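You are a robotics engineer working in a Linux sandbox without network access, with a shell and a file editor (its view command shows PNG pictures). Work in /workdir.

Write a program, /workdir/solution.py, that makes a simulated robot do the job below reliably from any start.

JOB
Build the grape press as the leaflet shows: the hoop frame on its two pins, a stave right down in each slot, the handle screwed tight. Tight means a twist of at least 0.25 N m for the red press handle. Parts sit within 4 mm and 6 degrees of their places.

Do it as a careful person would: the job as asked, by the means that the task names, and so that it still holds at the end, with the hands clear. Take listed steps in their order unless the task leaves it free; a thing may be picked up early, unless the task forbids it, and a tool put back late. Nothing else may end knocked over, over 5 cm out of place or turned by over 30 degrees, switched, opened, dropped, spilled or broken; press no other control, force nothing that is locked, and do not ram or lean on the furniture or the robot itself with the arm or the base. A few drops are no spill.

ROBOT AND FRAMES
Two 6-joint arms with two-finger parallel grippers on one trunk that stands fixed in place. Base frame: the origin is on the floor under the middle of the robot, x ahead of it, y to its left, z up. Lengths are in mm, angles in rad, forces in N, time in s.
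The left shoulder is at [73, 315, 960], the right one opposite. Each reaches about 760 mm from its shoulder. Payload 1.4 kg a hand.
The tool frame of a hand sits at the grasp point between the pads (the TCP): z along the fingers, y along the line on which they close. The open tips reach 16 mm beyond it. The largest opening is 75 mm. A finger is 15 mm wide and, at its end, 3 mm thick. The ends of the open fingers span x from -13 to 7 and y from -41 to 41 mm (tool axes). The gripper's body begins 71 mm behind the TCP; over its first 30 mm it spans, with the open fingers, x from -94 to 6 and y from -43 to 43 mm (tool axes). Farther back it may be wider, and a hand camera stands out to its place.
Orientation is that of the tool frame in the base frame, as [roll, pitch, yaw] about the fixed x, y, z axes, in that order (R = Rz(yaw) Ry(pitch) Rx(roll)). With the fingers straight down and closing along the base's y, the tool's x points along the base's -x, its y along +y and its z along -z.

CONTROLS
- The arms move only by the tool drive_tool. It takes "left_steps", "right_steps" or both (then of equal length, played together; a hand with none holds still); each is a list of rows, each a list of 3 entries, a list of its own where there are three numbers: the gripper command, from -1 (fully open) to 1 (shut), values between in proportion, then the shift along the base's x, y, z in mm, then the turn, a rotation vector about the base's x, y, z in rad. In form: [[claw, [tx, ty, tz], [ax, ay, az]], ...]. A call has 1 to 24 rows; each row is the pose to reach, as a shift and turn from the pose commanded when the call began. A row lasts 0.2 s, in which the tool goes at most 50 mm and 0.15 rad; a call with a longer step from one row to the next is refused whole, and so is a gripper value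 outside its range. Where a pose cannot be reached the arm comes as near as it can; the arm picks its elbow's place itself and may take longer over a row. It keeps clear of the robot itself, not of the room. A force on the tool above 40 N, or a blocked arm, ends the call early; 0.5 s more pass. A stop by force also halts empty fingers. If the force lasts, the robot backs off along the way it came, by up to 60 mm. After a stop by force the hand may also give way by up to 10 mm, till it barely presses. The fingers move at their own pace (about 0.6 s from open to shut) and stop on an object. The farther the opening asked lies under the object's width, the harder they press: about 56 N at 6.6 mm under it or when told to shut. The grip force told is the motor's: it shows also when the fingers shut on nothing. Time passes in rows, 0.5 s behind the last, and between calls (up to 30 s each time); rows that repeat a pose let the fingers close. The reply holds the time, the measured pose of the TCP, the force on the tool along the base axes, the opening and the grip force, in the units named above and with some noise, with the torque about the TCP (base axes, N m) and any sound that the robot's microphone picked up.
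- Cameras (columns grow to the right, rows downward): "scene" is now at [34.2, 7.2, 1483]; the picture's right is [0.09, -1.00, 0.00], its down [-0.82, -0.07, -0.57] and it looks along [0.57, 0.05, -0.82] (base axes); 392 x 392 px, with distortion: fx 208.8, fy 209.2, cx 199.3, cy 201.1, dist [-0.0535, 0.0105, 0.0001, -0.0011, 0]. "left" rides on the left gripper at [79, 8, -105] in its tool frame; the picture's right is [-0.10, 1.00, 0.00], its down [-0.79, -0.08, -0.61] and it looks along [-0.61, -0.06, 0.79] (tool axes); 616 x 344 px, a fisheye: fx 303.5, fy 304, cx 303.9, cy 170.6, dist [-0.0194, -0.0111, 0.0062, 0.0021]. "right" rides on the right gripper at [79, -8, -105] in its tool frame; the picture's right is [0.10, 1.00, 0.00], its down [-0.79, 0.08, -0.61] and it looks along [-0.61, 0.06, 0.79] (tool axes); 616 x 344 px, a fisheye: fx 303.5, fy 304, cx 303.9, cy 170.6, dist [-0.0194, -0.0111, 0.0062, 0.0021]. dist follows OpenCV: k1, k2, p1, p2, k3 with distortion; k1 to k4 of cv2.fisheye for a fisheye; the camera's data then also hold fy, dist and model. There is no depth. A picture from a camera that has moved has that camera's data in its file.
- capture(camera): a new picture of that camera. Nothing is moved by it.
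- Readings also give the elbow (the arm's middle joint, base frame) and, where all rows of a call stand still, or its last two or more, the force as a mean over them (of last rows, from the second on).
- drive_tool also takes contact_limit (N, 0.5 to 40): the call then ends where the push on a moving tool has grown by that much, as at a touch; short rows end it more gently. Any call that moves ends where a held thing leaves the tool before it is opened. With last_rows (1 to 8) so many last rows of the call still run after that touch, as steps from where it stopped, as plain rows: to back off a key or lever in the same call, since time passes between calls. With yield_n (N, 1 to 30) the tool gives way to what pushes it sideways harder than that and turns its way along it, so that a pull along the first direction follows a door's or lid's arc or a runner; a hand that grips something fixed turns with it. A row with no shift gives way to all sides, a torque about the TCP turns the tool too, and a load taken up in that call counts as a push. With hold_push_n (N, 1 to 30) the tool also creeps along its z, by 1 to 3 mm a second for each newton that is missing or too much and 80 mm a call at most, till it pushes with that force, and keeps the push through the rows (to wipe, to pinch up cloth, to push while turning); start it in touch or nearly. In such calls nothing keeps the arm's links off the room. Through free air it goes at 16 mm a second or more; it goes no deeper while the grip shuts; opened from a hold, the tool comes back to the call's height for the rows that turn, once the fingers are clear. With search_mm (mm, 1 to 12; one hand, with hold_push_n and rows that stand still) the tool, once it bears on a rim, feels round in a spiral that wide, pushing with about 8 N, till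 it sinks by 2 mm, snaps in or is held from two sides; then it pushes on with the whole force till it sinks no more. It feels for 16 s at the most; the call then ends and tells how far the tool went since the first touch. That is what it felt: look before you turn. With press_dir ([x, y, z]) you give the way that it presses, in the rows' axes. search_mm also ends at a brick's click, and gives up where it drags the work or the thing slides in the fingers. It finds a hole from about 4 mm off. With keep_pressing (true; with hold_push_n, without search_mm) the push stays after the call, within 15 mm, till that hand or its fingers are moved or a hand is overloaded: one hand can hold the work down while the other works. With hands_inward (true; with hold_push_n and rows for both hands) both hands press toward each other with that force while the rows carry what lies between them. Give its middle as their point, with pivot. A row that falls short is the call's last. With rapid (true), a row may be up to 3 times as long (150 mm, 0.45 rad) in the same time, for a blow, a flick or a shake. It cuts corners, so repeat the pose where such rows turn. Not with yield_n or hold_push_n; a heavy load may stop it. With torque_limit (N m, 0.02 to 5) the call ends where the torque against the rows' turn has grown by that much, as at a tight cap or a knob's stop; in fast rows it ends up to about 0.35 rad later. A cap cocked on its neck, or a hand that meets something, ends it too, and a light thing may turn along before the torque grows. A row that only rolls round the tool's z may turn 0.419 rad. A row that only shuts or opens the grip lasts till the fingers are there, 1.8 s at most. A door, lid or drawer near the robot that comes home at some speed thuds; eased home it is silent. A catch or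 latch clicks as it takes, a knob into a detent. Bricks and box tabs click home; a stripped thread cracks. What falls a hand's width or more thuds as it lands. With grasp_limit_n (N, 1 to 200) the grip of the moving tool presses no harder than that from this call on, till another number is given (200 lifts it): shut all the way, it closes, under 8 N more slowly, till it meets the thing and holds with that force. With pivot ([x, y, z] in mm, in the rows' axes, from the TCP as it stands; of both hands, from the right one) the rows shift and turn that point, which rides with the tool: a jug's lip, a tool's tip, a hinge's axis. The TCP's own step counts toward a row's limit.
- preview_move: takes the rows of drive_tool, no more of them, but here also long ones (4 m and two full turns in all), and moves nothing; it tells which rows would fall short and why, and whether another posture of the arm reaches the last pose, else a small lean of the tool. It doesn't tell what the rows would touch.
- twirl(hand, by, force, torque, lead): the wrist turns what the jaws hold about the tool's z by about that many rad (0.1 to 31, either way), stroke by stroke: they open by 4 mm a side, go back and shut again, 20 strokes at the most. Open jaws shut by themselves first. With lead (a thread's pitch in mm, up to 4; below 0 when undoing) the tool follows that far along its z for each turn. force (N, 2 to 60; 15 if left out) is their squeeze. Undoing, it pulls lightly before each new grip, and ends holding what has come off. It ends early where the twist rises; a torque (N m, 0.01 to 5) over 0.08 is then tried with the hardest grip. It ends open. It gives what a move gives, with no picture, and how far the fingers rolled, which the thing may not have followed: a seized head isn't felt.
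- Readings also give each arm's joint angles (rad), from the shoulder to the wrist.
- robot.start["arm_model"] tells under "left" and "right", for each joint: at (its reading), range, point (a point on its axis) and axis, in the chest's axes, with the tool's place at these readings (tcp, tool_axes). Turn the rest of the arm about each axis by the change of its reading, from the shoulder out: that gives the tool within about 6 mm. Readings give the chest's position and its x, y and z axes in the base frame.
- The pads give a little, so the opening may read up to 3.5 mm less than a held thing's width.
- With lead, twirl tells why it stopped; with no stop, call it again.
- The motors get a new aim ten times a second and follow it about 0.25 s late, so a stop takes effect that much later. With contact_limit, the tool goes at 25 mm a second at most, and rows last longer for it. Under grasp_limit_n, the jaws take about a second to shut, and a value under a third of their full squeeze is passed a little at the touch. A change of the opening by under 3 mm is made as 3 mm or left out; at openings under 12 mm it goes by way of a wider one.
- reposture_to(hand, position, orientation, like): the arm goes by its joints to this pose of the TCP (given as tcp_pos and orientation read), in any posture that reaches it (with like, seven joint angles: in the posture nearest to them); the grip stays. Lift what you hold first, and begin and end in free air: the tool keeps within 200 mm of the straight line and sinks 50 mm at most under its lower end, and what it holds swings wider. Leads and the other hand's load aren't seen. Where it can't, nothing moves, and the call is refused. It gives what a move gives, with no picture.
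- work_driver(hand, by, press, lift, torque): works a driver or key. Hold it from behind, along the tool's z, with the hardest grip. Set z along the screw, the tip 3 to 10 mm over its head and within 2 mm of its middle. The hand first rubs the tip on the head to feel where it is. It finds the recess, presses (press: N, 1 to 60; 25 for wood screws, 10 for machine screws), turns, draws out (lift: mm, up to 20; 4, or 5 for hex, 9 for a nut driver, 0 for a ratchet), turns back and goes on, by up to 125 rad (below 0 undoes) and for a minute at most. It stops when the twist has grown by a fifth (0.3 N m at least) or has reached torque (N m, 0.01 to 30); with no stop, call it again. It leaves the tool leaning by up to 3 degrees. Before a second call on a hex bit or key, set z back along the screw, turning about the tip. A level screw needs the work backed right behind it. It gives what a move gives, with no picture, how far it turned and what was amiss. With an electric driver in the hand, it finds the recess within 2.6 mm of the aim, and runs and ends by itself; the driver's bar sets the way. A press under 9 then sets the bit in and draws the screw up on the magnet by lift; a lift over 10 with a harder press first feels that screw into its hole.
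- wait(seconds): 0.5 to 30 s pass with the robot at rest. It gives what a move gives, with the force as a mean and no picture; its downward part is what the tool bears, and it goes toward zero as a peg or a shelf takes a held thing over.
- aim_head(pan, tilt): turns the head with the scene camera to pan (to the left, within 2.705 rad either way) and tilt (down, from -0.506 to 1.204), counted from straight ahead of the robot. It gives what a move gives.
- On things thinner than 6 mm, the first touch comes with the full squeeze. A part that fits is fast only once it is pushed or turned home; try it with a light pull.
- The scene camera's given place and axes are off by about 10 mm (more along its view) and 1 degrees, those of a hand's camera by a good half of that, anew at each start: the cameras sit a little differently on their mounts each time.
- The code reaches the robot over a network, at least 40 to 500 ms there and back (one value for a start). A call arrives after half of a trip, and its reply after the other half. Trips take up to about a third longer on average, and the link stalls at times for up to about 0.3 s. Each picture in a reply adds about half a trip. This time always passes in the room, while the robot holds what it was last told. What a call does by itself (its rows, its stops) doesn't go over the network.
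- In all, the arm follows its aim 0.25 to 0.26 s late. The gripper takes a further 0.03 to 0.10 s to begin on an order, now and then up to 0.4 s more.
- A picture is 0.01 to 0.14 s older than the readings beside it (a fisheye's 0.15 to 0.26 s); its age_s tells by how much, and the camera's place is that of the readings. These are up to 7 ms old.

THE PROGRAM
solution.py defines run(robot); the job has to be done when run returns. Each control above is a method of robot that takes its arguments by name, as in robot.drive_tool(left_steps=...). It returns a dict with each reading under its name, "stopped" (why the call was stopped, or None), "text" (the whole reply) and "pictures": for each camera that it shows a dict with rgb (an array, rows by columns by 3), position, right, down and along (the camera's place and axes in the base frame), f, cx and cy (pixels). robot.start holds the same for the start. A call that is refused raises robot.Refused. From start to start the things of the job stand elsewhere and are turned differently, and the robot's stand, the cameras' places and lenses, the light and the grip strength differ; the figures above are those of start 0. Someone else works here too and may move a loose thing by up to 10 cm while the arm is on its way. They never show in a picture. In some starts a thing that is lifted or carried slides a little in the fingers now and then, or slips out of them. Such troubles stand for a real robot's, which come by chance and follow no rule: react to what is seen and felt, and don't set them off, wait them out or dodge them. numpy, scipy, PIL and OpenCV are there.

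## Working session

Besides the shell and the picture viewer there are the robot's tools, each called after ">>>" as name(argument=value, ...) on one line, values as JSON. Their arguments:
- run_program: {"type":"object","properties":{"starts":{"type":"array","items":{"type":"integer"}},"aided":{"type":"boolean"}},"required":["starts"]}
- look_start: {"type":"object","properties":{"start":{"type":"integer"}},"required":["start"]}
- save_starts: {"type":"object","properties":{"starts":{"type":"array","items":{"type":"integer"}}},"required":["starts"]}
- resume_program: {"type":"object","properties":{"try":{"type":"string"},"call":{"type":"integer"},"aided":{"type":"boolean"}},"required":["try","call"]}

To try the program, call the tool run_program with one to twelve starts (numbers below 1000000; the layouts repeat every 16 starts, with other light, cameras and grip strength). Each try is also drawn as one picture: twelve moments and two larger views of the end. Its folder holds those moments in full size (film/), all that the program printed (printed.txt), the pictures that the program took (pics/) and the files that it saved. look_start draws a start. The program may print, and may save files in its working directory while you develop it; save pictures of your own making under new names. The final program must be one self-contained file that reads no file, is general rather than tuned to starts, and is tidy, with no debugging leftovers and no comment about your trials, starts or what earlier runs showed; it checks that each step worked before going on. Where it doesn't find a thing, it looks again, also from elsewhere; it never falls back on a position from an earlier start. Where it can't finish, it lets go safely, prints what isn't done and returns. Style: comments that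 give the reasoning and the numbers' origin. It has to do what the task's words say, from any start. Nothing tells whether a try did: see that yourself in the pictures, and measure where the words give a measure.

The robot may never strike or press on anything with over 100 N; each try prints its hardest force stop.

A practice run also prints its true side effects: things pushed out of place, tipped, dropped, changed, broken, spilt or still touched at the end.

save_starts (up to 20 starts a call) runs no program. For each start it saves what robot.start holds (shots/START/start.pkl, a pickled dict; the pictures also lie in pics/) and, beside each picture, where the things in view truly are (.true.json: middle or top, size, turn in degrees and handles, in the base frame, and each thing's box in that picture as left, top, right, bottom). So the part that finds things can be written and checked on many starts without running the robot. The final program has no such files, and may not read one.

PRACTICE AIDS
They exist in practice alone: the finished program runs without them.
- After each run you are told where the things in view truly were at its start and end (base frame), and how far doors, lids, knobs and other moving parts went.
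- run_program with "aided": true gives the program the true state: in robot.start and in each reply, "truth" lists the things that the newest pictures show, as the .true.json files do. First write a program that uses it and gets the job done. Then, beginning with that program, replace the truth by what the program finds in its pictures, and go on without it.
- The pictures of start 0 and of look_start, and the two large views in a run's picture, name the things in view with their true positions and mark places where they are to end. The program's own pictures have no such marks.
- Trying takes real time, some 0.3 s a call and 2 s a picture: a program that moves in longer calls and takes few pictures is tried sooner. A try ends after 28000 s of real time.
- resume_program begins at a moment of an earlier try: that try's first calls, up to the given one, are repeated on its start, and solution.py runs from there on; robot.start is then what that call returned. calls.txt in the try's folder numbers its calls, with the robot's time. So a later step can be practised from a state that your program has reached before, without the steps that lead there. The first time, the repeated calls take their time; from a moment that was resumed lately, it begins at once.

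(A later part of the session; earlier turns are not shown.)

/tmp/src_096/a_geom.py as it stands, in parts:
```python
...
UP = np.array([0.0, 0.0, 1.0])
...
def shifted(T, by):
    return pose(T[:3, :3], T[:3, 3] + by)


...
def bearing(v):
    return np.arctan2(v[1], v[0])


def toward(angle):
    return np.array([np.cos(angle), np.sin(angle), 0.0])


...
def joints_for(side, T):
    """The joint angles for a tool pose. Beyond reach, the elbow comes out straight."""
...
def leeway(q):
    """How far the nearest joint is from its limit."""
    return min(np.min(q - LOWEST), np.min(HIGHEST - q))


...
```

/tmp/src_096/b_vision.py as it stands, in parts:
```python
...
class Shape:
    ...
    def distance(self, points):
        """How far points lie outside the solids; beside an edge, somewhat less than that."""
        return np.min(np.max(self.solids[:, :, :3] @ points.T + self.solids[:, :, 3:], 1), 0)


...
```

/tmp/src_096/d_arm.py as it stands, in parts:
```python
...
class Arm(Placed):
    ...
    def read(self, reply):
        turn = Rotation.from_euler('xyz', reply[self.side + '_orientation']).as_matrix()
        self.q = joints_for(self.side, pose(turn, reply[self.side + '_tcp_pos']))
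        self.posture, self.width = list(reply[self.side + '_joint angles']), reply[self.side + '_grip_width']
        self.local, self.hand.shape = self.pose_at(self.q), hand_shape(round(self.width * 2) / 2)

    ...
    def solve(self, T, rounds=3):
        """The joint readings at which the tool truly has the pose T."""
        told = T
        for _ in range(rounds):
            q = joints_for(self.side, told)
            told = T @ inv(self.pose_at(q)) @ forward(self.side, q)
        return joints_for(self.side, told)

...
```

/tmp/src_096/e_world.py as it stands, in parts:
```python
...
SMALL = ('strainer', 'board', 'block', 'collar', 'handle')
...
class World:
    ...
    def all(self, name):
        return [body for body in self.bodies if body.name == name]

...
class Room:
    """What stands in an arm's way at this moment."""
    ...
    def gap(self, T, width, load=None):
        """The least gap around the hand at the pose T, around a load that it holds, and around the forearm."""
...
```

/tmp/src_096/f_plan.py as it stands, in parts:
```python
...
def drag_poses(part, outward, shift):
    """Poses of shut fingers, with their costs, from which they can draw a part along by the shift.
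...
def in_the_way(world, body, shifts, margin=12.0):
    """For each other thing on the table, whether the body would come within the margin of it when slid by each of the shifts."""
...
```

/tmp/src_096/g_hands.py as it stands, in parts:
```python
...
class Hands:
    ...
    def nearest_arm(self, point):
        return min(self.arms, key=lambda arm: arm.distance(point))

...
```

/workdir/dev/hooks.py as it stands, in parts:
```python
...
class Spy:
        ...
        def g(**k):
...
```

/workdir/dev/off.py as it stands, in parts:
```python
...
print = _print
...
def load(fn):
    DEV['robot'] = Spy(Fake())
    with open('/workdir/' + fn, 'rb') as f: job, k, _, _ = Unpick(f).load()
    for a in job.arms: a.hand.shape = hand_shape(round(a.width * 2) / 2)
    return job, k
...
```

```bash
cd /workdir && diff -q solution.py /tmp/solution_096.py; grep -vE "settle|slide|push|HP|orient|locate" runs/099_start369/log.txt | cut -c1-170 | head -120
```

```text
   0.0 c0 ===== 0 survey
  30.4 c8 look 1 left hand:0.90(5.7) rack:0.42>>0.49/95(11.6,3.9) base:0.83/515(7.2,2.7) fram:0.50/837(4.5,0.5) bloc:0.95/163(5.2,0.3) bloc:0.94/163(1.4,0.2) bloc:0.95/16
  47.6 c13 look 2 right hand:0.87(15.9) base:0.87/462(26.3,0.9) rack:0.70>>0.77/1515(7.2,0.3) fram:0.53/693(1.0,0.2) stra:0.88/198(4.8,0.8) boar:1.00/45(2.3,0.1)
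  62.7 c18 look 3 left hand:0.92(0.1) rack:0.73/99(2.4,0.3) fram:0.51/1019(2.6,0.4) base:0.88/421(4.8,0.6)
  66.4 c20 look 4 left hand:0.92(0.1) rack:0.78/722(2.7,0.3) fram:0.46/984(1.5,0.3) base:0.77/501(2.0,0.3)
  79.2 c24 look 5 right hand:0.91(0.0) base:0.91/266(12.7,0.5) boar:0.69>>0.85/277(4.1,4.0) bloc:0.98/163(0.8,0.2) stra:0.88/198(0.8,2.1)
  82.8 c26 look 6 right hand:0.93(0.0) handl:0.81/156(10.8,0.7) base:0.91/477(4.2,0.3) bloc:1.00/145(1.3,0.2) bloc:0.96/163(0.2,0.1) boar:0.97/279(1.4,2.6) bloc:0.95/163(
  82.8 c26 ===== 1 base
  82.8 c26 touch ('left', array([581.9, 126.2, 792.5]), 'tilt 9', array([-48.2,  13.2,   0. ]))
  89.0 c28   grip 19.0 -> 19.1 at [ 121.3  524.8 1020.2]
  98.8 c32 look 7 left base:0.78/319(6.1,0.6) rack:1.00/79(1.7,0.1)
 104.0 c35   grip 0.0 -> 8.1 at [583.2 127.7 792.2]
 112.5 c40   grip 19.0 -> 19.4 at [532.1 132.4 788.3]
 114.5 c42 look 8 left base:0.88/362(9.0,3.9) stra:1.00/29(1.9,0.3) base:0.88/362(0.1,0.0)
 114.5 c42 touch ('left', array([538.3, 134.4, 792.7]), 'tilt 0', array([-84.,  24.,   0.]))
 125.5 c45 look 9 left base:0.82/276(5.6,0.2) stra:0.75/131(1.7,0.4) bloc:0.84/49(0.5,0.1) boar:1.00/50(0.6,0.6)
 130.8 c48   grip 0.0 -> 5.8 at [538.7 134.  793.7]
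 144.0 c55   grip 19.0 -> 18.6 at [448.5 141.1 795.3]
 145.8 c57 look 10 left base:0.79/313(5.3,4.3) bloc:0.83/113(2.5,0.1) bloc:0.88/152(1.6,0.1) stra:0.86/109(0.5,0.2) base:0.79/313(0.1,0.0)
 145.8 c57 touch ('left', array([567.9, 227.8, 793.8]), 'tilt 10', array([ 0., 12.,  0.]))
 155.9 c61 look 11 left rack:0.88/498(2.1,0.1) base:0.73/318(2.6,0.3) fram:0.57/600(0.4,0.1) bloc:0.94/100(0.9,0.1) bloc:0.80/145(0.1,0.0) stra:0.89/110(0.2,0.0)
 163.9 c66   grip 0.0 -> 5.8 at [565.7 230.4 793.2]
 170.9 c72   grip 19.0 -> 19.7 at [567.1 237.5 792.9]
 172.7 c74 look 12 left rack:0.83/511(1.4,0.1) base:0.80/345(1.2,0.2) fram:0.54/614(0.2,0.1) bloc:0.75>>0.86/36(2.2,0.1) bloc:0.94/139(0.9,0.2) stra:0.88/168(0.4,0.1) blo
 177.6 c76 look 13 left hand:0.93(0.1) rack:0.82/326(0.4,0.1) base:0.85/368(0.7,0.2) fram:0.50/846(0.5,0.1) bloc:0.93/163(1.8,0.4) bloc:0.86/163(1.1,0.1) bloc:0.94/142(3.
 182.3 c78 look 14 left hand:0.95(0.1) base:0.80/324(2.9,0.3) fram:0.47/366(0.6,0.1) bloc:0.88/163(1.0,0.1) bloc:0.93/163(0.2,0.0) stra:0.75/169(0.2,0.1) bloc:0.77/164(0.
 182.3 c78 touch ('left', array([566.5, 230.7, 793.8]), 'tilt 10', array([ 0., 12.,  0.]))
 185.6 c79   grip 19.0 -> 19.4 at [494.7 173.4 955.9]
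 189.0 c81 look 15 left rack:0.86/529(0.7,0.1) base:0.74/322(1.2,0.3) fram:0.57/580(0.3,0.0) bloc:0.89/103(0.9,0.1) bloc:0.79/146(0.4,0.1) stra:0.85/99(0.1,0.0)
 195.3 c85   grip 0.0 -> 5.8 at [566.1 230.5 793.3]
 201.2 c90   grip 19.0 -> 19.1 at [566.6 236.2 793.1]
 203.0 c92 look 16 left rack:0.83/510(0.9,0.1) base:0.80/332(0.9,0.1) fram:0.54/620(0.2,0.0) bloc:0.79/28(0.1,0.0) bloc:0.95/127(0.3,0.0) stra:0.84/169(0.0,0.0) bloc:0.77
 208.0 c94 look 17 left hand:0.95(0.0) rack:0.85/345(1.0,0.1) base:0.86/370(0.6,0.1) fram:0.53/847(0.4,0.1) bloc:0.92/163(0.6,0.1) bloc:0.94/163(0.3,0.0) bloc:0.91/141(0.
 212.3 c96 look 18 left hand:0.95(0.0) base:0.80/338(1.1,0.1) fram:0.44/381(0.6,0.0) bloc:0.92/163(0.1,0.0) bloc:0.94/163(0.2,0.0) stra:0.74/170(0.8,0.0) bloc:0.76/164(0.
 212.3 c96 touch ('left', array([566. , 230.9, 793.9]), 'tilt 10', array([ 0., 12.,  0.]))
 215.6 c97   grip 19.0 -> 19.1 at [492.8 174.5 955.4]
 219.0 c99 look 19 left rack:0.90/524(0.2,0.1) base:0.75/320(0.7,0.1) fram:0.56/583(0.3,0.1) bloc:0.94/103(0.5,0.0) bloc:0.79/145(0.3,0.1) stra:0.83/107(0.6,0.0)
 224.5 c102   grip 0.0 -> 5.8 at [565.8 230.4 794. ]
 231.6 c108   grip 19.0 -> 19.4 at [567.  238.4 793.9]
 233.4 c110 look 20 left rack:0.83/525(0.7,0.1) base:0.78/337(0.8,0.1) fram:0.56/628(0.0,0.0) bloc:0.80>>0.87/31(0.4,0.2) bloc:0.95/132(0.8,0.0) stra:0.82/173(1.2,0.1) bl
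 239.0 c112 look 21 left hand:0.91(0.0) rack:0.83/330(1.3,0.1) base:0.85/366(0.2,0.0) fram:0.50/841(0.4,0.1) bloc:0.95/163(0.4,0.1) bloc:0.93/163(0.5,0.1) bloc:0.92/144(0
 243.4 c114 look 22 left hand:0.94(0.0) base:0.77/333(0.4,0.1) fram:0.48/372(0.4,0.0) bloc:0.96/163(0.3,0.0) bloc:0.92/163(0.1,0.0) stra:0.70/171(0.1,0.0) bloc:0.79/164(0
 243.4 c114 touch ('left', array([565.7, 231.4, 793.9]), 'tilt 10', array([ 0., 12.,  0.]))
 246.8 c115   grip 19.0 -> 18.8 at [493.6 172.2 954.4]
 250.2 c117 look 23 left rack:0.85/529(0.4,0.1) base:0.75/319(0.4,0.1) fram:0.56/558(0.2,0.0) bloc:0.93/97(0.4,0.0) bloc:0.79/145(0.1,0.0) stra:0.73/98(0.2,0.0)
 256.4 c121   grip 0.0 -> 5.8 at [565.7 231.1 793.3]
 263.5 c127   grip 19.0 -> 19.4 at [565.8 238.8 793.3]
 265.3 c129 look 24 left rack:0.87/529(0.8,0.0) base:0.79/337(0.6,0.1) fram:0.54/600(0.0,0.0) bloc:0.80/30(0.3,0.0) bloc:0.95/130(0.1,0.0) stra:0.83/177(0.2,0.0) bloc:0.8
 270.1 c131 look 25 left hand:0.93(0.0) rack:0.84/346(1.2,0.1) base:0.85/372(0.4,0.1) fram:0.50/850(0.2,0.0) bloc:0.93/163(0.9,0.2) bloc:0.92/163(0.3,0.0) bloc:0.94/141(1
 274.5 c133 look 26 left hand:0.95(0.0) base:0.78/347(1.3,0.1) fram:0.46/382(0.7,0.1) bloc:0.93/163(0.5,0.1) bloc:0.94/163(0.1,0.0) stra:0.77/168(1.5,0.1) bloc:0.80/164(0
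 274.5 c133 touch ('left', array([566.4, 231.5, 793.9]), 'tilt 10', array([ 0., 12.,  0.]))
 278.0 c134   grip 19.0 -> 19.4 at [493.7 174.4 956.4]
 281.4 c136 look 27 left rack:0.87/524(0.1,0.1) base:0.74/317(0.6,0.1) fram:0.53/563(0.2,0.0) bloc:0.93/95(0.5,0.0) bloc:0.78/146(0.2,0.1) stra:0.82/101(1.0,0.0)
 287.7 c140   grip 0.0 -> 5.8 at [565.  231.5 793.6]
 293.5 c145   grip 19.0 -> 19.1 at [566.5 238.2 793.5]
 295.3 c147 look 28 left rack:0.83/554(0.8,0.0) base:0.77/332(1.1,0.2) fram:0.53/606(0.1,0.0) bloc:0.93/121(0.1,0.0) stra:0.83/145(0.5,0.0) bloc:0.78/146(0.3,0.0)
 300.4 c149 look 29 left hand:0.93(0.0) rack:0.83/332(0.7,0.1) base:0.89/367(0.4,0.1) fram:0.51/851(0.2,0.0) bloc:0.95/163(0.5,0.1) bloc:0.94/163(0.2,0.0) bloc:0.90/146(0
 304.8 c151 look 30 left hand:0.95(0.0) base:0.80/325(0.7,0.1) fram:0.44>>0.53/362(1.4,0.5) bloc:0.94/163(0.3,0.0) bloc:0.93/163(0.3,0.0) stra:0.73/175(0.5,0.0) bloc:0.80
 304.8 c151 touch ('left', array([547. , 231.3, 793.9]), 'tilt 10', array([ 0., 12.,  0.]))
 308.4 c152   grip 19.0 -> 19.4 at [494.2 172.9 957.5]
 312.3 c154 look 31 left rack:0.81/808(0.8,0.1) base:0.71/319(0.5,0.2) fram:0.62>>0.70/356(3.2,0.3) bloc:0.86/43(3.1,0.2) bloc:0.88/151(0.8,0.0) stra:0.92/106(0.3,0.1)
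 317.9 c157   grip 0.0 -> 4.9 at [548.3 230.4 795.4]
 326.3 c164   grip 19.0 -> 18.6 at [551.6 245.9 794.7]
 328.1 c166 look 32 left rack:0.79/862(0.7,0.1) base:0.74/339(4.4,2.3) fram:0.50/366(1.8,0.2) bloc:0.85/89(0.3,0.0) stra:0.82/132(0.3,0.0) bloc:0.74/156(0.1,0.1)
 333.0 c168 look 33 left hand:0.94(0.0) rack:0.78>>0.85/377(3.4,0.5) base:0.87/366(1.3,0.1) fram:0.52/844(0.1,0.0) bloc:0.93/163(1.2,0.2) bloc:0.93/163(0.2,0.0) bloc:0.92
 337.3 c170 look 34 left hand:0.92(0.0) base:0.82/343(0.7,0.1) fram:0.52/441(0.2,0.1) bloc:0.94/163(0.1,0.0) bloc:0.94/163(0.1,0.0) stra:0.74/181(0.1,0.0) bloc:0.77/164(0
 337.3 c170 ===== 2 strainer
 337.3 c170 touch None
 337.3 c170 touch None
 337.3 c170 PRINT strainer: no grip gets a strainer to its place
 347.6 c174 look 35 scene rack:0.69>>0.76/1717(3.7,0.0) base:0.78/541(0.5,0.1) fram:0.56/1025(1.1,0.1) handl:0.78>>0.84/148(2.2,0.0) bloc:0.87/165(0.2,0.0) bloc:0.92/165(
 356.5 c177 look 36 right hand:0.92(0.1) base:0.77>>0.83/183(2.4,0.5) bloc:1.00/65(1.8,0.1) boar:0.95/257(2.6,1.1) stra:0.91/198(0.9,1.3)
 356.5 c177 touch None
 356.5 c177 touch None
 356.5 c177 grip board right hold [ 0.   0.   0.  18.5 40.  58.   0. ] tilt 52 turns 0 0 0.0s
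 356.5 c177 grip board right hold [ 0.   0.   0.  18.5 40.  58.   0. ] tilt 52 turns 0 336 0.1s
 358.7 c178   grip 58.0 -> 58.0 at [ 635.5 -142.7  890.1]
 362.8 c181 look 37 right boar:0.97/130(4.1,0.7) stra:0.86/143(1.1,0.6)
 366.1 c184 look 38 right boar:0.85/210(2.0,0.1) stra:0.78/142(1.4,2.1)
 373.0 c188   grip 0.0 -> 38.3 at [ 750.8 -269.5  772.7]
 375.0 c190 look 39 right stra:0.86/146(0.7,0.2) boar:0.83/204(1.5,0.1)
 380.3 c192 look 40 right handl:0.89/27(2.8,1.2) coll:0.82/61(1.2,0.2) boar:0.78/205(0.1,0.0)
 388.2 c198   grip 58.0 -> 58.3 at [ 527.3 -474.5  773. ]
 389.8 c200 look 41 right boar:0.95/149(3.2,0.2) coll:0.90/58(0.6,0.1)
 389.8 c200 touch None
 389.8 c200 PRINT strainer: no grip gets a strainer to its place
 397.2 c203 look 42 scene rack:0.76/1723(0.2,0.0) base:0.78/542(1.3,0.1) fram:0.57/1022(0.7,0.1) handl:0.84/148(0.2,0.2) bloc:0.85/165(0.1,0.0) boar:0.93/282(0.9,0.1) blo
 406.2 c206 look 43 right hand:0.93(0.0) base:0.86/181(1.3,0.2) bloc:0.98/59(0.8,0.0) stra:0.92/198(0.6,0.0)
 406.2 c206 touch None
 406.2 c206 touch None
 406.2 c206 PRINT strainer: no grip gets a strainer to its place
 415.2 c210 look 44 scene rack:0.76/1729(0.2,0.0) base:0.79/542(0.4,0.0) fram:0.58/1021(0.4,0.0) handl:0.84/148(0.1,0.1) bloc:0.85/165(0.1,0.0) boar:0.91/282(0.3,0.0) blo
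 424.1 c213 look 45 right hand:0.94(0.0) base:0.83/183(0.7,0.1) bloc:1.00/65(0.4,0.0) stra:0.90/198(0.7,0.0)
 424.1 c213 touch None
 424.1 c213 touch None
 424.1 c213 PRINT strainer: no grip gets a strainer to its place
 433.3 c217 look 46 scene rack:0.75/1728(0.1,0.0) base:0.80/542(0.2,0.0) fram:0.59/1022(0.3,0.0) handl:0.84/148(0.1,0.1) bloc:0.87/165(0.0,0.0) boar:0.91/282(0.1,0.0) blo
 442.3 c220 look 47 right hand:0.92(0.0) base:0.84/185(0.3,0.1) bloc:1.00/64(0.3,0.0) stra:0.90/198(0.7,0.0)
 442.3 c220 touch None
 442.3 c220 touch None
 442.3 c220 PRINT strainer: no grip gets a strainer to its place
 451.5 c224 look 48 scene rack:0.75/1728(0.1,0.0) base:0.81/542(0.1,0.0) fram:0.58/1022(0.3,0.0) handl:0.84/148(0.1,0.1) bloc:0.88/165(0.0,0.0) boar:0.92/282(0.1,0.0) blo
 460.4 c227 look 49 right hand:0.94(0.0) base:0.83/184(0.5,0.1) bloc:1.00/65(0.3,0.0) stra:0.89/198(0.9,0.0)
 460.4 c227 touch None
 460.4 c227 touch None
 460.4 c227 PRINT strainer: no grip gets a strainer to its place
 469.5 c231 look 50 scene rack:0.75/1728(0.1,0.0) base:0.81/542(0.1,0.0) fram:0.59/1022(0.2,0.0) handl:0.86/148(0.0,0.1) bloc:0.89/165(0.0,0.0) boar:0.90/282(0.1,0.0) blo
 478.5 c234 look 51 right hand:0.92(0.0) base:0.88/185(0.5,0.1) bloc:1.00/69(0.3,0.0) stra:0.89/198(0.9,0.0)
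 478.5 c234 touch None
 478.5 c234 touch None
 478.5 c234 PRINT strainer: no grip gets a strainer to its place
 487.6 c238 look 52 scene rack:0.75/1728(0.1,0.0) base:0.82/542(0.1,0.0) fram:0.58/1023(0.2,0.0) handl:0.84/148(0.0,0.1) bloc:0.86/165(0.0,0.0) boar:0.91/282(0.0,0.0) blo
 496.6 c241 look 53 right hand:0.93(0.0) base:0.81/187(0.5,0.1) bloc:1.00/72(0.2,0.0) stra:0.90/198(0.7,0.0)
 496.6 c241 touch None
 496.6 c241 touch None
 496.6 c241 PRINT strainer: no grip gets a strainer to its place
 505.8 c244 Traceback (most recent call last):
  File "solution.py", line 2803, in dev_run
    if not job.attempt(name, step, arguments): job.withdraw(); raise RuntimeError('gave up ' + name)
                                                               ^^^^^^^^^^^^^^^^^^^^^^^^^^^^^^^^^^^^^
```

View /workdir/runs/099_start369/film.png

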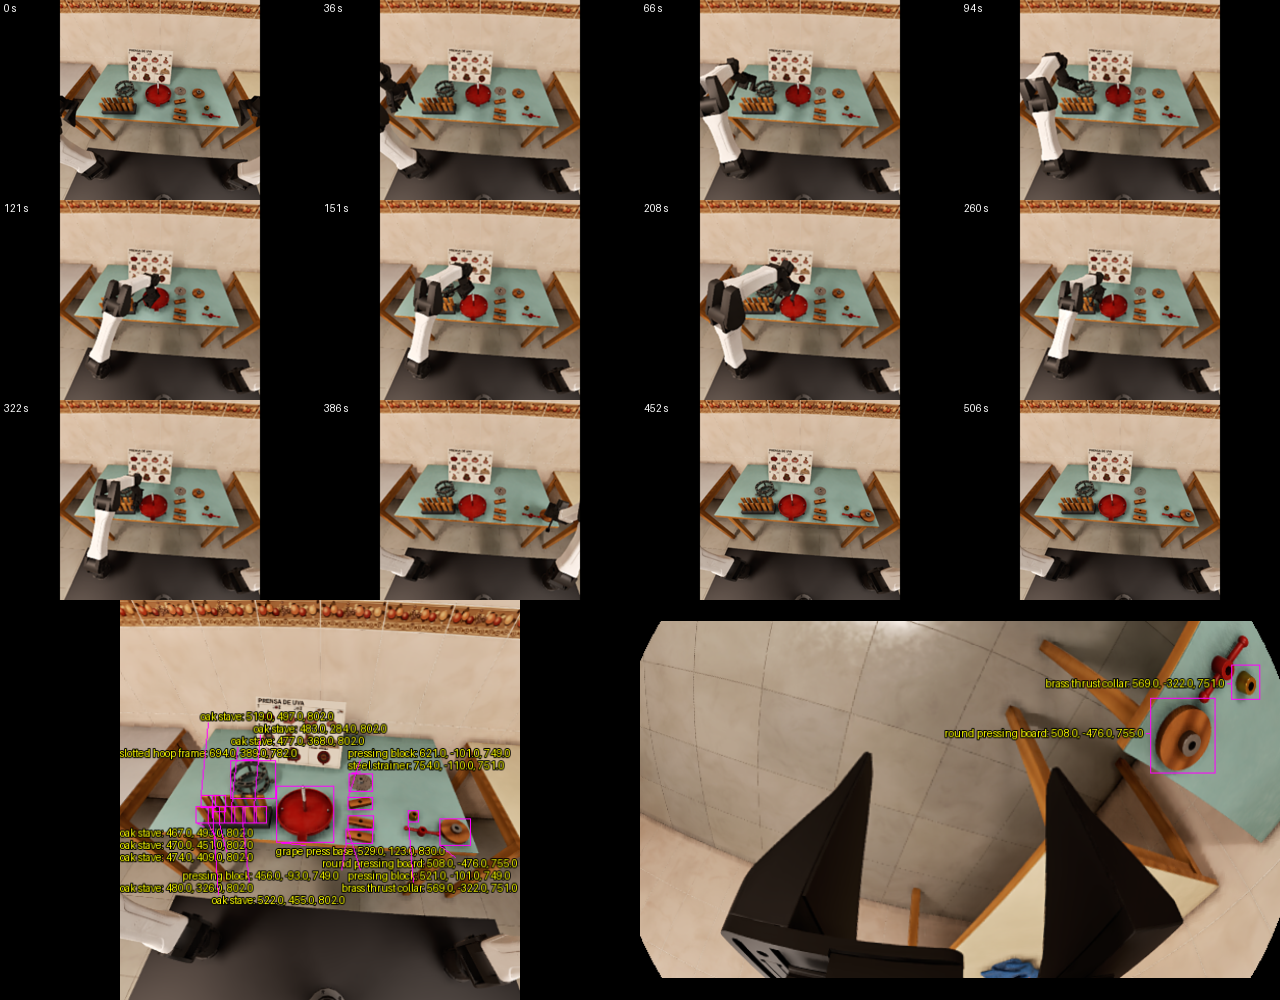

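```bash
cd /workdir && cat dev/off.py | head -30; sed -n '/^def awkwardness/,/^def /p' src/*.py; grep -n "^TILTS\|^TIPS\|^PINCH" src/*.py; sed -n '/^def tips_at/,/^def /p' src/f_plan.py; sed -n '/^def joints_for/,/^def /p' src/d_arm.py; grep -n "PLATES =" src/*.py
```

```text
# offline: from off import *; job,k = load('runs/018_start7/ck08.pkl')
import os, sys, glob, pickle
os.chdir('/tmp')
_src = ''.join(open(f).read() for f in sorted(glob.glob('/workdir/src/*.py'))) + open('/workdir/dev/hooks.py').read()
exec(compile(_src, 'solution.py', 'exec'), globals())
print = _print
class Fake:
    start = {}; Refused = Exception
def load(fn):
    DEV['robot'] = Spy(Fake())
    with open('/workdir/' + fn, 'rb') as f: job, k, _, _ = Unpick(f).load()
    for a in job.arms: a.hand.shape = hand_shape(round(a.width * 2) / 2)
    return job, k
import json
def pic_of(f):
    d = json.load(open(f)); d['rgb'] = cv2.imread(f[:-4] + 'png')[:, :, ::-1]; return d
def view_at(job, f, mounts={}):
    """sets the arm to the picture's reading and returns the view"""
    w = job.world; name = f.split('_')[-1][:-5]; v = View(pic_of(f), w.teal.get(name))
    if name != 'scene':
        a = [a for a in job.arms if a.side == name][0]; s = 1 if name == 'left' else -1
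        R = np.c_[[-0.10 * s, 1, 0], [-0.79, -0.08 * s, -0.61], [-0.61, -0.06 * s, 0.79]]; u, _, vt = np.linalg.svd(R)
        a.q = joints_for(name, v.given @ inv(mounts.get(name, pose(u @ vt, [79, 8 * s, -105])))); a.local = a.pose_at(a.q)
    v.place(w.eyes[name].T, w.eyes[name]); return v
def awkwardness(arm, poses):
    """How badly the worst of the poses suits the arm; infinite if one is out of reach."""
    worst = 0.0
    for T in poses:
        if leeway(joints_for(arm.side, T)) < -0.25:
            return np.inf
        q = arm.solve(T, 2)
        if leeway(q) < 0.02:
            return np.inf
        worst = max(worst, 1.2 * ramp(leeway(q), 0.4, 0.0) ** 2 + 0.25 * q[4] ** 2 + 0.08 * q[5] ** 2)
    return worst


def best_turn(room, T, turns, G, lifts, opening):
src/c_parts.py:171:PINCH = np.array([-1.5, 0.0, 8.0])  # the spot of the pads that takes things: near the tips, for the parts are low
src/c_parts.py:172:TIPS = np.array([7.0, 0.0, 16.0])  # the corner that is lowest when the fingers lean
src/f_plan.py:43:TILTS = np.radians([0, 10, 18, 25, 31, 37, 42, 47, 52, 57, 62, 67])
def tips_at(point, heading, tilt, roll=0.0):
    R = tool_axes(heading, tilt) @ rot_z(roll)
    return pose(R, point - R @ (TIPS * [np.cos(roll), 1.0, 1.0]))


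def awkwardness(arm, poses):
src/f_plan.py:41:PLATES = {'strainer': (56.0, 3.4), 'board': (56.0, 15.4)}
```

```bash
cd /workdir && sed -n '/===== 25 /,$p' runs/099_start367/log.txt | grep -vE "settle|slide|push|HP" | cut -c1-150 | head -70; python - <<'E'
import cv2
im=cv2.imread('/workdir/runs/099_start367/film.png'); cv2.imwrite('/workdir/dev/m.png',cv2.resize(im[600:],None,fx=1.4,fy=1.4,interpolation=cv2.INTER_CUBIC))
E
```

```text
1422.1 c695 ===== 25 handle
1422.1 c695 grip handle right hold [ 0.5  0.   0.   7.  31.  47.   0. ] tilt 31 turns 180 108 0.1s
1435.2 c698   grip 47.0 -> 47.2 at [ 129.5 -534.  1022.4]
1441.9 c701 look 172 right handl:0.87/133(1.1,0.1)
1444.5 c703 look 173 right handl:0.81/135(0.6,0.3)
1451.5 c707   grip 0.0 -> 31.0 at [ 526.  -349.3  765. ]
1453.4 c709 look 174 right handl:0.83/98(1.0,0.5)
1456.2 c710 REPLY drive_tool stopped in row 9 (right hand): the held thing left the tool; [([536.7, -228.4, 817.5], [-1.5, -0.2, 0.6])] {} []
1456.2 c710 PRINT handle: stopped in row 9 (right hand): the held thing left the tool; the commanded pose is now the measured one
1464.4 c714 look 175 scene rack:0.87/381(0.4,0.1) base:0.64/2515(0.3,0.0)
1464.4 c714    as handle 0.73
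1464.4 c714   locate handle True [0. 0.] -> [ 480.4 -280.8] yaw 92
1472.0 c716 look 176 right hand:0.97(0.0) base:0.74/1527(0.4,0.0) handl:0.53/154(1.4,0.2)
1476.4 c718 look 177 right hand:0.97(0.0) base:0.80/642(0.5,0.1) handl:0.55/150(0.6,0.0)
1494.7 c724 look 178 left hand:0.95(0.0) handl:0.41>>0.63/145(4.4,0.2)
1494.7 c724 grip handle right hold [ 0.5  0.   0.   7.  31.  47.   0. ] tilt 31 turns 180 108 0.2s
1507.0 c727   grip 47.0 -> 47.0 at [ 132.3 -533.9 1022. ]
1513.4 c730    as handle 0.00
1513.4 c730    as lying handle 0.00
1513.4 c730    as upturned handle 0.86
1513.4 c730   locate upturned handle True [ 481.  -279.7] -> [ 518.2 -204.3] yaw -0
1513.4 c730 look 179 right uptu:0.86/94(0.5,0.1)
1513.4 c730 PRINT handle: the handle does not lie as it seemed to
1521.5 c733 look 180 scene rack:0.87/381(0.3,0.0) base:0.64/2516(0.1,0.0) uptu:0.79/128(0.2,0.0)
1521.5 c733 grip upturned handle right hold [ 0.   0.   0.  16.5 31.  47.   0. ] tilt 10 turns 0 0 0.0s
1521.5 c733 grip upturned handle right hold [ 0.   0.   0.  16.5 31.  47.   0. ] tilt 10 turns 0 0 0.0s
1521.5 c733 PRINT handle: no grip gets a upturned handle to its place
1521.5 c734 look 181 scene rack:0.87/381(0.2,0.0) base:0.65/2516(0.1,0.0) uptu:0.78/128(0.1,0.0)
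1521.5 c734 grip upturned handle right hold [ 0.   0.   0.  16.5 31.  47.   0. ] tilt 31 turns 0 0 0.0s
1521.5 c734 grip upturned handle right hold [ 0.   0.   0.  16.5 31.  47.   0. ] tilt 31 turns 0 0 0.0s
1521.5 c734 PRINT handle: no grip gets a upturned handle to its place
1521.5 c735 look 182 scene rack:0.87/381(0.2,0.0) base:0.65/2515(0.1,0.0) uptu:0.76/128(0.0,0.0)
1521.5 c735 grip upturned handle right hold [ 0.   0.   0.  16.5 31.  47.   0. ] tilt 10 turns 0 0 0.0s
1521.5 c735 grip upturned handle right hold [ 0.   0.   0.  16.5 31.  47.   0. ] tilt 10 turns 0 0 0.0s
1521.5 c735 PRINT handle: no grip gets a upturned handle to its place
1521.5 c736 look 183 scene rack:0.87/381(0.1,0.0) base:0.66/2515(0.1,0.0) uptu:0.77/128(0.0,0.0)
1521.5 c736 grip upturned handle right hold [ 0.   0.   0.  16.5 31.  47.   0. ] tilt 18 turns 0 0 0.0s
1521.5 c736 grip upturned handle right hold [ 0.   0.   0.  16.5 31.  47.   0. ] tilt 18 turns 0 0 0.0s
1521.5 c736 PRINT handle: no grip gets a upturned handle to its place
1521.5 c737 look 184 scene rack:0.88/381(0.1,0.0) base:0.65/2515(0.1,0.0) uptu:0.77/128(0.0,0.0)
1521.5 c737 grip upturned handle right hold [ 0.   0.   0.  16.5 31.  47.   0. ] tilt 10 turns 0 0 0.0s
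1521.5 c737 grip upturned handle right hold [ 0.   0.   0.  16.5 31.  47.   0. ] tilt 10 turns 0 0 0.0s
1521.5 c737 PRINT handle: no grip gets a upturned handle to its place
1521.5 c738 look 185 scene rack:0.88/381(0.1,0.0) base:0.66/2515(0.0,0.0) uptu:0.78/128(0.0,0.0)
1521.5 c738 grip upturned handle right hold [ 0.   0.   0.  16.5 31.  47.   0. ] tilt 37 turns 0 0 0.0s
1521.5 c738 grip upturned handle right hold [ 0.   0.   0.  16.5 31.  47.   0. ] tilt 37 turns 0 0 0.0s
1521.5 c738 PRINT handle: no grip gets a upturned handle to its place
1521.5 c738 Traceback (most recent call last):
  File "solution.py", line 2803, in dev_run
    if not job.attempt(name, step, arguments): job.withdraw(); raise RuntimeError('gave up ' + name)
                                                               ^^^^^^^^^^^^^^^^^^^^^^^^^^^^^^^^^^^^^
RuntimeError: gave up handle

1521.5 c738 ===== FAIL
```

View /workdir/dev/m.png

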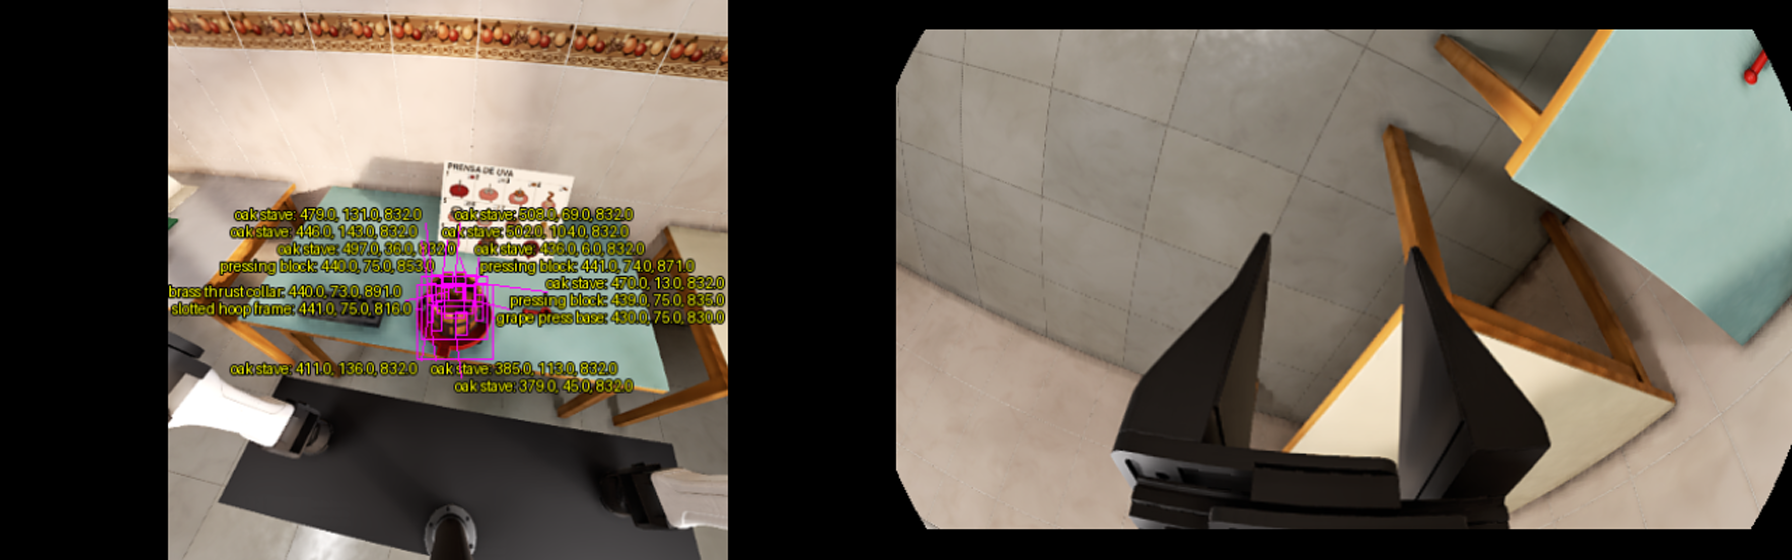

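```bash
cd /workdir && sed -n '/    def stand_up/,$p' src/g_hands.py; sed -n '/^def choose_grip/,/^def /p' src/f_plan.py; sed -n '/^def best_turn/,/^def /p' src/f_plan.py
```

```text
    def stand_up(self, stave):
        """Takes a stave that lies on the table, and stands it in the rack."""
        world, tipped = self.world, inv(SHAPES['stave'].resting(FELLED))
        free = [place._replace(tipped=tipped) for place in self.free_pockets([self.nearest_arm(stave.at)])]
        place = next((place for place in free if choose_grip(world, self.arms, stave, place)), free[-1])
        grip = self.fetch([stave], place)
        stave.kind, stave.shape, held = 'stave', SHAPES['stave'], stave.local @ inv(tipped)
        world.put(stave, grip.arm.T @ held, grip.arm, doubt_in_fingers(stave, held, 1.0, 0.025, 0.01))
        self.put(grip._replace(G=tipped @ grip.G), place._replace(tipped=np.eye(4)))

    def tip_over(self, part):
        """Tips the collar or the handle from its head to its side, or from there to its foot. The hand can't swing that far
        over the table, but they fall the rest of the way from 54 and 43 degrees on."""
        tipped = part.shape.resting(rot_y(-np.radians(72 if part.kind.startswith('upturned') else 60)))
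        spots = [place._replace(turns=ALIKE[part.name], tipped=tipped) for place in self.spare_places(part, [self.nearest_arm(part.at)])]
        place = next((place for place in spots if choose_grip(self.world, self.arms, part, place)), spots[0])
        self.put(self.fetch([part], place), place)

    def search(self):
        """Goes on looking till every part has been found, and has been confirmed from near."""
        world, world.ghosts = self.world, []
        lookouts = [(arm, arm.axis + far * toward(world.ahead + swing) + TABLE_Z * UP)
                    for arm in self.arms for far in (290.0, 520.0) for swing in (0.0, -0.6, 0.6, -1.2, 1.2)]
        lookouts += [(self.nearest_arm(spot), spot) for spot in self.lost_at]
        for _ in range(30):
            body = next((body for body in world.standing() if body not in world.sure), None)
            # What is missing is likely near where it fell, or else near the small parts, which are laid out together.
            near = np.mean(self.lost_at or [other.at for other in world.bodies if other.kind in SMALL] or [np.zeros(3)], 0)
            lookouts.sort(key=lambda lookout: np.linalg.norm(lookout[1] - near) + 1e4 * (depth_in(world.table(), lookout[1]) < -80.0))
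            if body is not None:
                self.confirm(body)
            elif world.missing() and lookouts:
                arm, target = lookouts.pop(0)
                for _ in itertools.islice(self.inspect(arm, target, (400.0, 330.0, 470.0)), 1):
                    world.discover(world.look(arm)[0])
                    world.discover(world.survey_view())  # the arm no longer hides from the head what it did
            else:
                break
        world.lenient = bool(world.missing())
        if world.missing():
            raise Setback(f'not to be found: {", ".join(world.missing())}')

    def seek_staves(self, places):
        """Looks whether staves that have been lost stand in some of the places."""
        world, holder = self.world, places[0].parent
        arm = self.nearest_arm(holder.at)
        viewpoints = itertools.islice(self.inspect(arm, holder.at + 80.0 * UP), 4)
        while len(world.all('stave')) < len(POCKETS) and next(viewpoints, None) is not None:
            view = world.look(arm)[0]
            for place in places:
                if self.placed('stave', place) is None:
                    stave = Body('stave', SHAPES['stave'], np.eye(4))
                    self.expect(stave, place)
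                    if world.try_fit(view, [stave])[0] < WOOD_MATCH + 0.05 or stave.seen < 50:
                        world.forget(stave)

    def confirm(self, body):
        """Looks at a body from near, and forgets it unless it is seen. From afar, the leaflet's drawings pass for parts."""
        world, seen = self.world, False
        for arm in sorted(self.arms, key=lambda arm: arm.distance(body.at)):
            for _ in itertools.islice(self.inspect(arm, body.middle, (330.0, 400.0, 470.0, 550.0)), 2):
                view, found = world.look(arm)
                world.discover(view)
                seen |= body in found
                if body in world.sure:
                    return
        if seen or any(rider in world.sure for rider in world.group(body)):
            world.sure.add(body)
        else:
            world.forget(body)
            world.ghosts.append(body)

    def put_back(self, arm):
        """Puts the load in a spare place."""
        part, room = arm.load, Room(self.world, arm, ignore=self.arms)
        for place in self.spare_places(part, [arm]):
            cost, turn = best_turn(room, pose_of(place), place.turns, inv(part.local), (0.0, place.entry), self.grip.hold.opening)
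            if cost < np.inf:
                return self.put(self.grip._replace(place_turn=turn), place)

    def set_down(self, arm):
        """The last resort: lowers the load, however it sits in the fingers, till it bears on a free spot of the table."""
        part, spots, room = arm.load, self.free_places(arm.load), Room(self.world, arm, ignore=self.arms)
        off = np.abs(arm.distance(spots) - 430.0) + 0.3 * np.linalg.norm(spots[:, :2] - part.at[:2], axis=1)
        lowest = apply(part.T, part.shape.points)[:, 2].min()
        for x, y, _ in spots[np.argsort(off + 500.0 * np.abs(wrap(spots[:, 2] - part.yaw, np.pi)))]:
            over, near, down = (shifted(arm.T, [x - part.at[0], y - part.at[1], TABLE_Z + lift - lowest]) for lift in (50.0, 15.0, 0.0))
            if awkwardness(arm, [down, over]) < np.inf and room.gap(near, arm.width) > 3.0:
                break
        else:
            return
        self.travel(arm, over)
        with contextlib.suppress(Setback):  # stopped on the way down, the load bears already
            arm.slide(-52.0 * UP, 6.0)
        arm.resync()
        arm.load = None
        self.world.dropped.add(part.name)
        self.world.put(part, upright(x, y, TABLE_Z, part.yaw), None, doubt(3.0, 0.0, 0.0, 5.0))
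        arm.open_to(self.grip.hold.opening)
        arm.rise(60.0)

    def lift_clear(self, arm):
        arm.resync()
        part = arm.load
        if part is not None and arm.width < 4.0:  # it has slipped out
            self.world.forget(part)
            self.world.dropped.add(part.name)
            self.lost_at = [np.r_[part.at[:2], TABLE_Z]]
            arm.load = part = None
        if part is None and arm.claw == 1.0 and arm.width > 4.0:
            arm.open_to(arm.width + 12.0)
        lowest = arm.at[2] - 16.0 if part is None else apply(part.T, part.shape.points)[:, 2].min()
        arm.rise(np.clip(TABLE_Z + SPINDLE_TOP + 10.0 - lowest, 0.0, 45.0 if part is None else 160.0))

    def free_hand(self, arm):
        """After a setback: lifts the hand clear, and puts down what it still holds."""
        self.lift_clear(arm)
        for put_down in (self.put_back, self.set_down):
            try:
                if arm.load is not None:
                    put_down(arm)
            except Setback:
                self.lift_clear(arm)
        if arm.load is not None:
            raise Setback(f'there is no place for the {arm.load.kind} in the {arm.side} hand')
def choose_grip(world, arms, part, place, where=None):
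    """The best Grip for taking the part (at where, if not where it is) and for putting it in its place; or None.
    Without a place, taking it is enough."""
    best, least = None, np.inf
    rise = [STAVE_LENGTH + 5.0] * (part.kind == 'stave')  # a stave must go straight up till it is over the others
    # The two flattest tilts serve only for far staves, and to lay a far frame nearer.
    flat = rise or (part.kind == 'frame' and (place is None or place.parent is None))
    back = () if rise else TILTS[1:3] if part.kind == part.name else TILTS[1:7]  # a fallen part takes a wide swing
    tilts = (*(TILTS if flat else TILTS[:-2]), *np.negative(back))
    for arm in arms:
        room = Room(world, arm, ignore=[part, *world.arms])  # the other arm will have made way
        for tilt, hold in itertools.product(tilts, HOLDS[part.kind]):
            # A finger widens toward its heading. Held steeply, it must be set back so as not to reach past its side of the hoop.
            steep = ramp(tilt, 0.35, 0.0) * (part.kind == 'frame')
            G, cost = shifted(tool_on(hold, tilt), -9.0 * steep * toward(hold.heading)), 1.5 * (tilt - world.lean) ** 2 + hold.cost + steep
            turn = place_turn = 0.0
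            if cost < least:
                more, turn = best_turn(room, part.T if where is None else where, ALIKE[part.kind], G, (0.0, 25.0, 55.0, *rise), hold.opening)
                cost += more
            if cost < least and place is not None:
                lifts = (place.slack, (place.slack + place.entry) / 2, place.entry, *rise)
                more, place_turn = best_turn(room, pose_of(place), place.turns, place.tipped @ G, lifts, hold.opening)
                cost += more
            if cost < least:
                best, least = Grip(arm, hold, G, turn, place_turn), cost
    return best


def choose_touch(world, options, width, ignore=()):
def best_turn(room, T, turns, G, lifts, opening):
    """Of the equivalent turns, the one at which the hand does best at all the lifts over the pose: (cost, turn)."""
    options = []
    for turn in turns:
        poses = [shifted(spun(T, turn) @ G, lift * UP) for lift in lifts]
        options.append((awkwardness(room.arm, poses), turn, poses))
    best = (np.inf, 0.0)
    for cost, turn, poses in sorted(options, key=lambda option: option[0]):
        if cost < best[0]:
            gap = min(room.gap(T, opening) for T in poses)
            if gap > 1.0:
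                best = min(best, (cost + 0.8 * ramp(gap, 6.0, 1.0), turn))
    return best


def choose_grip(world, arms, part, place, where=None):
```

```bash
cd /workdir/dev && cat > /tmp/t369.py <<'E'
exec(open('/workdir/dev/off.py').read())
for ck in ('ck02','fail'):
    job,k = load(f'runs/099_start369/{ck}.pkl')
    w=job.world
    part=(w.all('strainer') or [g for g in w.ghosts if g.kind=='strainer'])[0]
    arm=job.nearest_arm(part.at); print(ck, part.at, arm.side, arm.axis, arm.distance(part.at))
    outward = bearing(part.at - arm.axis)
    shifts = np.array([-far * toward(outward + swing) for far in (75.0, 50.0, 25.0) for swing in np.arange(-1.2, 1.3, 0.3)])
    costs = shifts @ toward(outward) / 60.0 + 2.0 * (np.linalg.norm(shifts, axis=1) < 30.0)
    for other, hit in in_the_way(w, part, shifts).items(): costs[hit] += 1.5 if other.kind in SMALL else np.inf
    room = Room(w, arm, ignore=[part,*w.arms])
    for k in np.argsort(costs)[:14]:
        res=[]
        for cost,T in drag_poses(part, outward, shifts[k]):
            poses=[T, shifted(T, 20.0 * UP), shifted(T, 45.0 * UP), shifted(T, shifts[k] / 2), shifted(T, shifts[k])]
            lw=[leeway(arm.solve(P,2)) if leeway(joints_for(arm.side,P))>-0.25 else -1 for P in poses]
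            res.append((min(lw), min(room.gap(P,0.) for P in poses[:3]), np.degrees(np.arccos(-T[2,2])), cost))
        res.sort(reverse=True)
        print(shifts[k][:2], '%.2f'%costs[k], ' '.join('(%.2f g%.0f t%.0f c%.1f)'%r for r in res[:4]))
E
python /tmp/t369.py; sed -n '/^def leeway/,/^def /p;/^def joints_for/,/^def /p' ../src/*.py
```

```text
ck02 [ 777.8 -102.3  740.1] right [  60. -300.    0.] 744.5722586579774
[-47.3  16.3] -0.69 (-1.00 g16 t42 c2.0) (-1.00 g16 t42 c2.0) (-1.00 g16 t42 c1.8) (-1.00 g16 t37 c1.9)
[-32.3 -38.2] -0.69 (-1.00 g16 t42 c2.0) (-1.00 g16 t42 c1.8) (-1.00 g16 t37 c1.9) (-1.00 g16 t37 c1.9)
[-40.4  29.5] -0.52 (-1.00 g16 t47 c2.0) (-1.00 g16 t42 c1.9) (-1.00 g16 t42 c1.9) (-1.00 g16 t42 c1.7)
[-44.8  60.2] -0.45 (-1.00 g16 t47 c2.0) (-1.00 g16 t47 c1.7) (-1.00 g16 t42 c1.9) (-1.00 g16 t42 c1.9)
[-29.8  40.1] -0.30 (-1.00 g16 t47 c2.0) (-1.00 g16 t47 c1.7) (-1.00 g16 t42 c1.9) (-1.00 g16 t42 c1.9)
[-72.3 -19.9] 0.25 (-1.00 g16 t42 c2.1) (-1.00 g16 t42 c2.1) (-1.00 g16 t42 c1.8) (-1.00 g16 t37 c2.0)
[-75.    2.3] 0.31 (-1.00 g16 t42 c2.0) (-1.00 g16 t42 c2.0) (-1.00 g16 t42 c1.8) (-1.00 g16 t37 c2.0)
[-63.2 -40.4] 0.31 (-1.00 g16 t42 c2.0) (-1.00 g16 t42 c2.0) (-1.00 g16 t42 c1.8) (-1.00 g16 t37 c2.0)
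[-70.9  24.4] 0.47 (-1.00 g16 t42 c2.0) (-1.00 g16 t42 c2.0) (-1.00 g16 t42 c1.8) (-1.00 g16 t37 c1.9)
[-48.2 -13.3] 0.67 (-1.00 g16 t42 c2.1) (-1.00 g16 t42 c2.1) (-1.00 g16 t42 c1.8) (-1.00 g16 t37 c2.0)
[-50.    1.6] 0.70 (-1.00 g16 t42 c2.0) (-1.00 g16 t42 c2.0) (-1.00 g16 t42 c1.8) (-1.00 g16 t37 c2.0)
[-42.1 -26.9] 0.70 (-1.00 g16 t42 c2.0) (-1.00 g16 t42 c2.0) (-1.00 g16 t42 c1.8) (-1.00 g16 t37 c2.0)
[-60.5  44.3] 0.72 (-1.00 g16 t47 c2.0) (-1.00 g16 t42 c1.9) (-1.00 g16 t42 c1.9) (-1.00 g16 t42 c1.7)
[-29.3 -69. ] 0.72 (-1.00 g16 t42 c1.9) (-1.00 g16 t42 c1.7) (-1.00 g16 t37 c1.9) (-1.00 g16 t37 c1.9)
def joints_for(side, T):
    """The joint angles for a tool pose. Beyond reach, the elbow comes out straight."""
    wrist = apply(T, WRIST) - ARM_AXIS[side]
    azimuth = bearing(wrist)
    M = rot_z(-azimuth) @ T[:3, :3] @ DOWN
    lean, yaw, roll = np.arctan2(M[0, 2], M[2, 2]), -np.arcsin(np.clip(M[1, 2], -1, 1)), np.arctan2(M[1, 0], M[1, 1])
    out = np.hypot(wrist[0], wrist[1]) + WRIST_LINK * np.sin(lean) - SHOULDER[0]
    up = wrist[2] + WRIST_LINK * np.cos(lean) - SHOULDER[2]
    bend = np.arccos(np.clip((out ** 2 + up ** 2 - UPPER_ARM ** 2 - FOREARM ** 2) / (2 * UPPER_ARM * FOREARM), -1, 1))
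    shoulder = np.arctan2(out, up) - np.arctan2(FOREARM * np.sin(bend), UPPER_ARM + FOREARM * np.cos(bend))
    elbow = bend + FOREARM_BEND
    return np.array([azimuth, shoulder, elbow, lean + np.pi - shoulder - elbow, yaw, roll])


def leeway(q):
def leeway(q):
    """How far the nearest joint is from its limit."""
    return min(np.min(q - LOWEST), np.min(HIGHEST - q))


def slopes(function, x):Traceback (most recent call last):
  File "/tmp/t369.py", line 5, in <module>
    part=(w.all('strainer') or [g for g in w.ghosts if g.kind=='strainer'])[0]
         ~~~~~~~~~~~~~~~~~~~~~~~~~~~~~~~~~~~~~~~~~~~~~~~~~~~~~~~~~~~~~~~~~~^^^
IndexError: list index out of range
```

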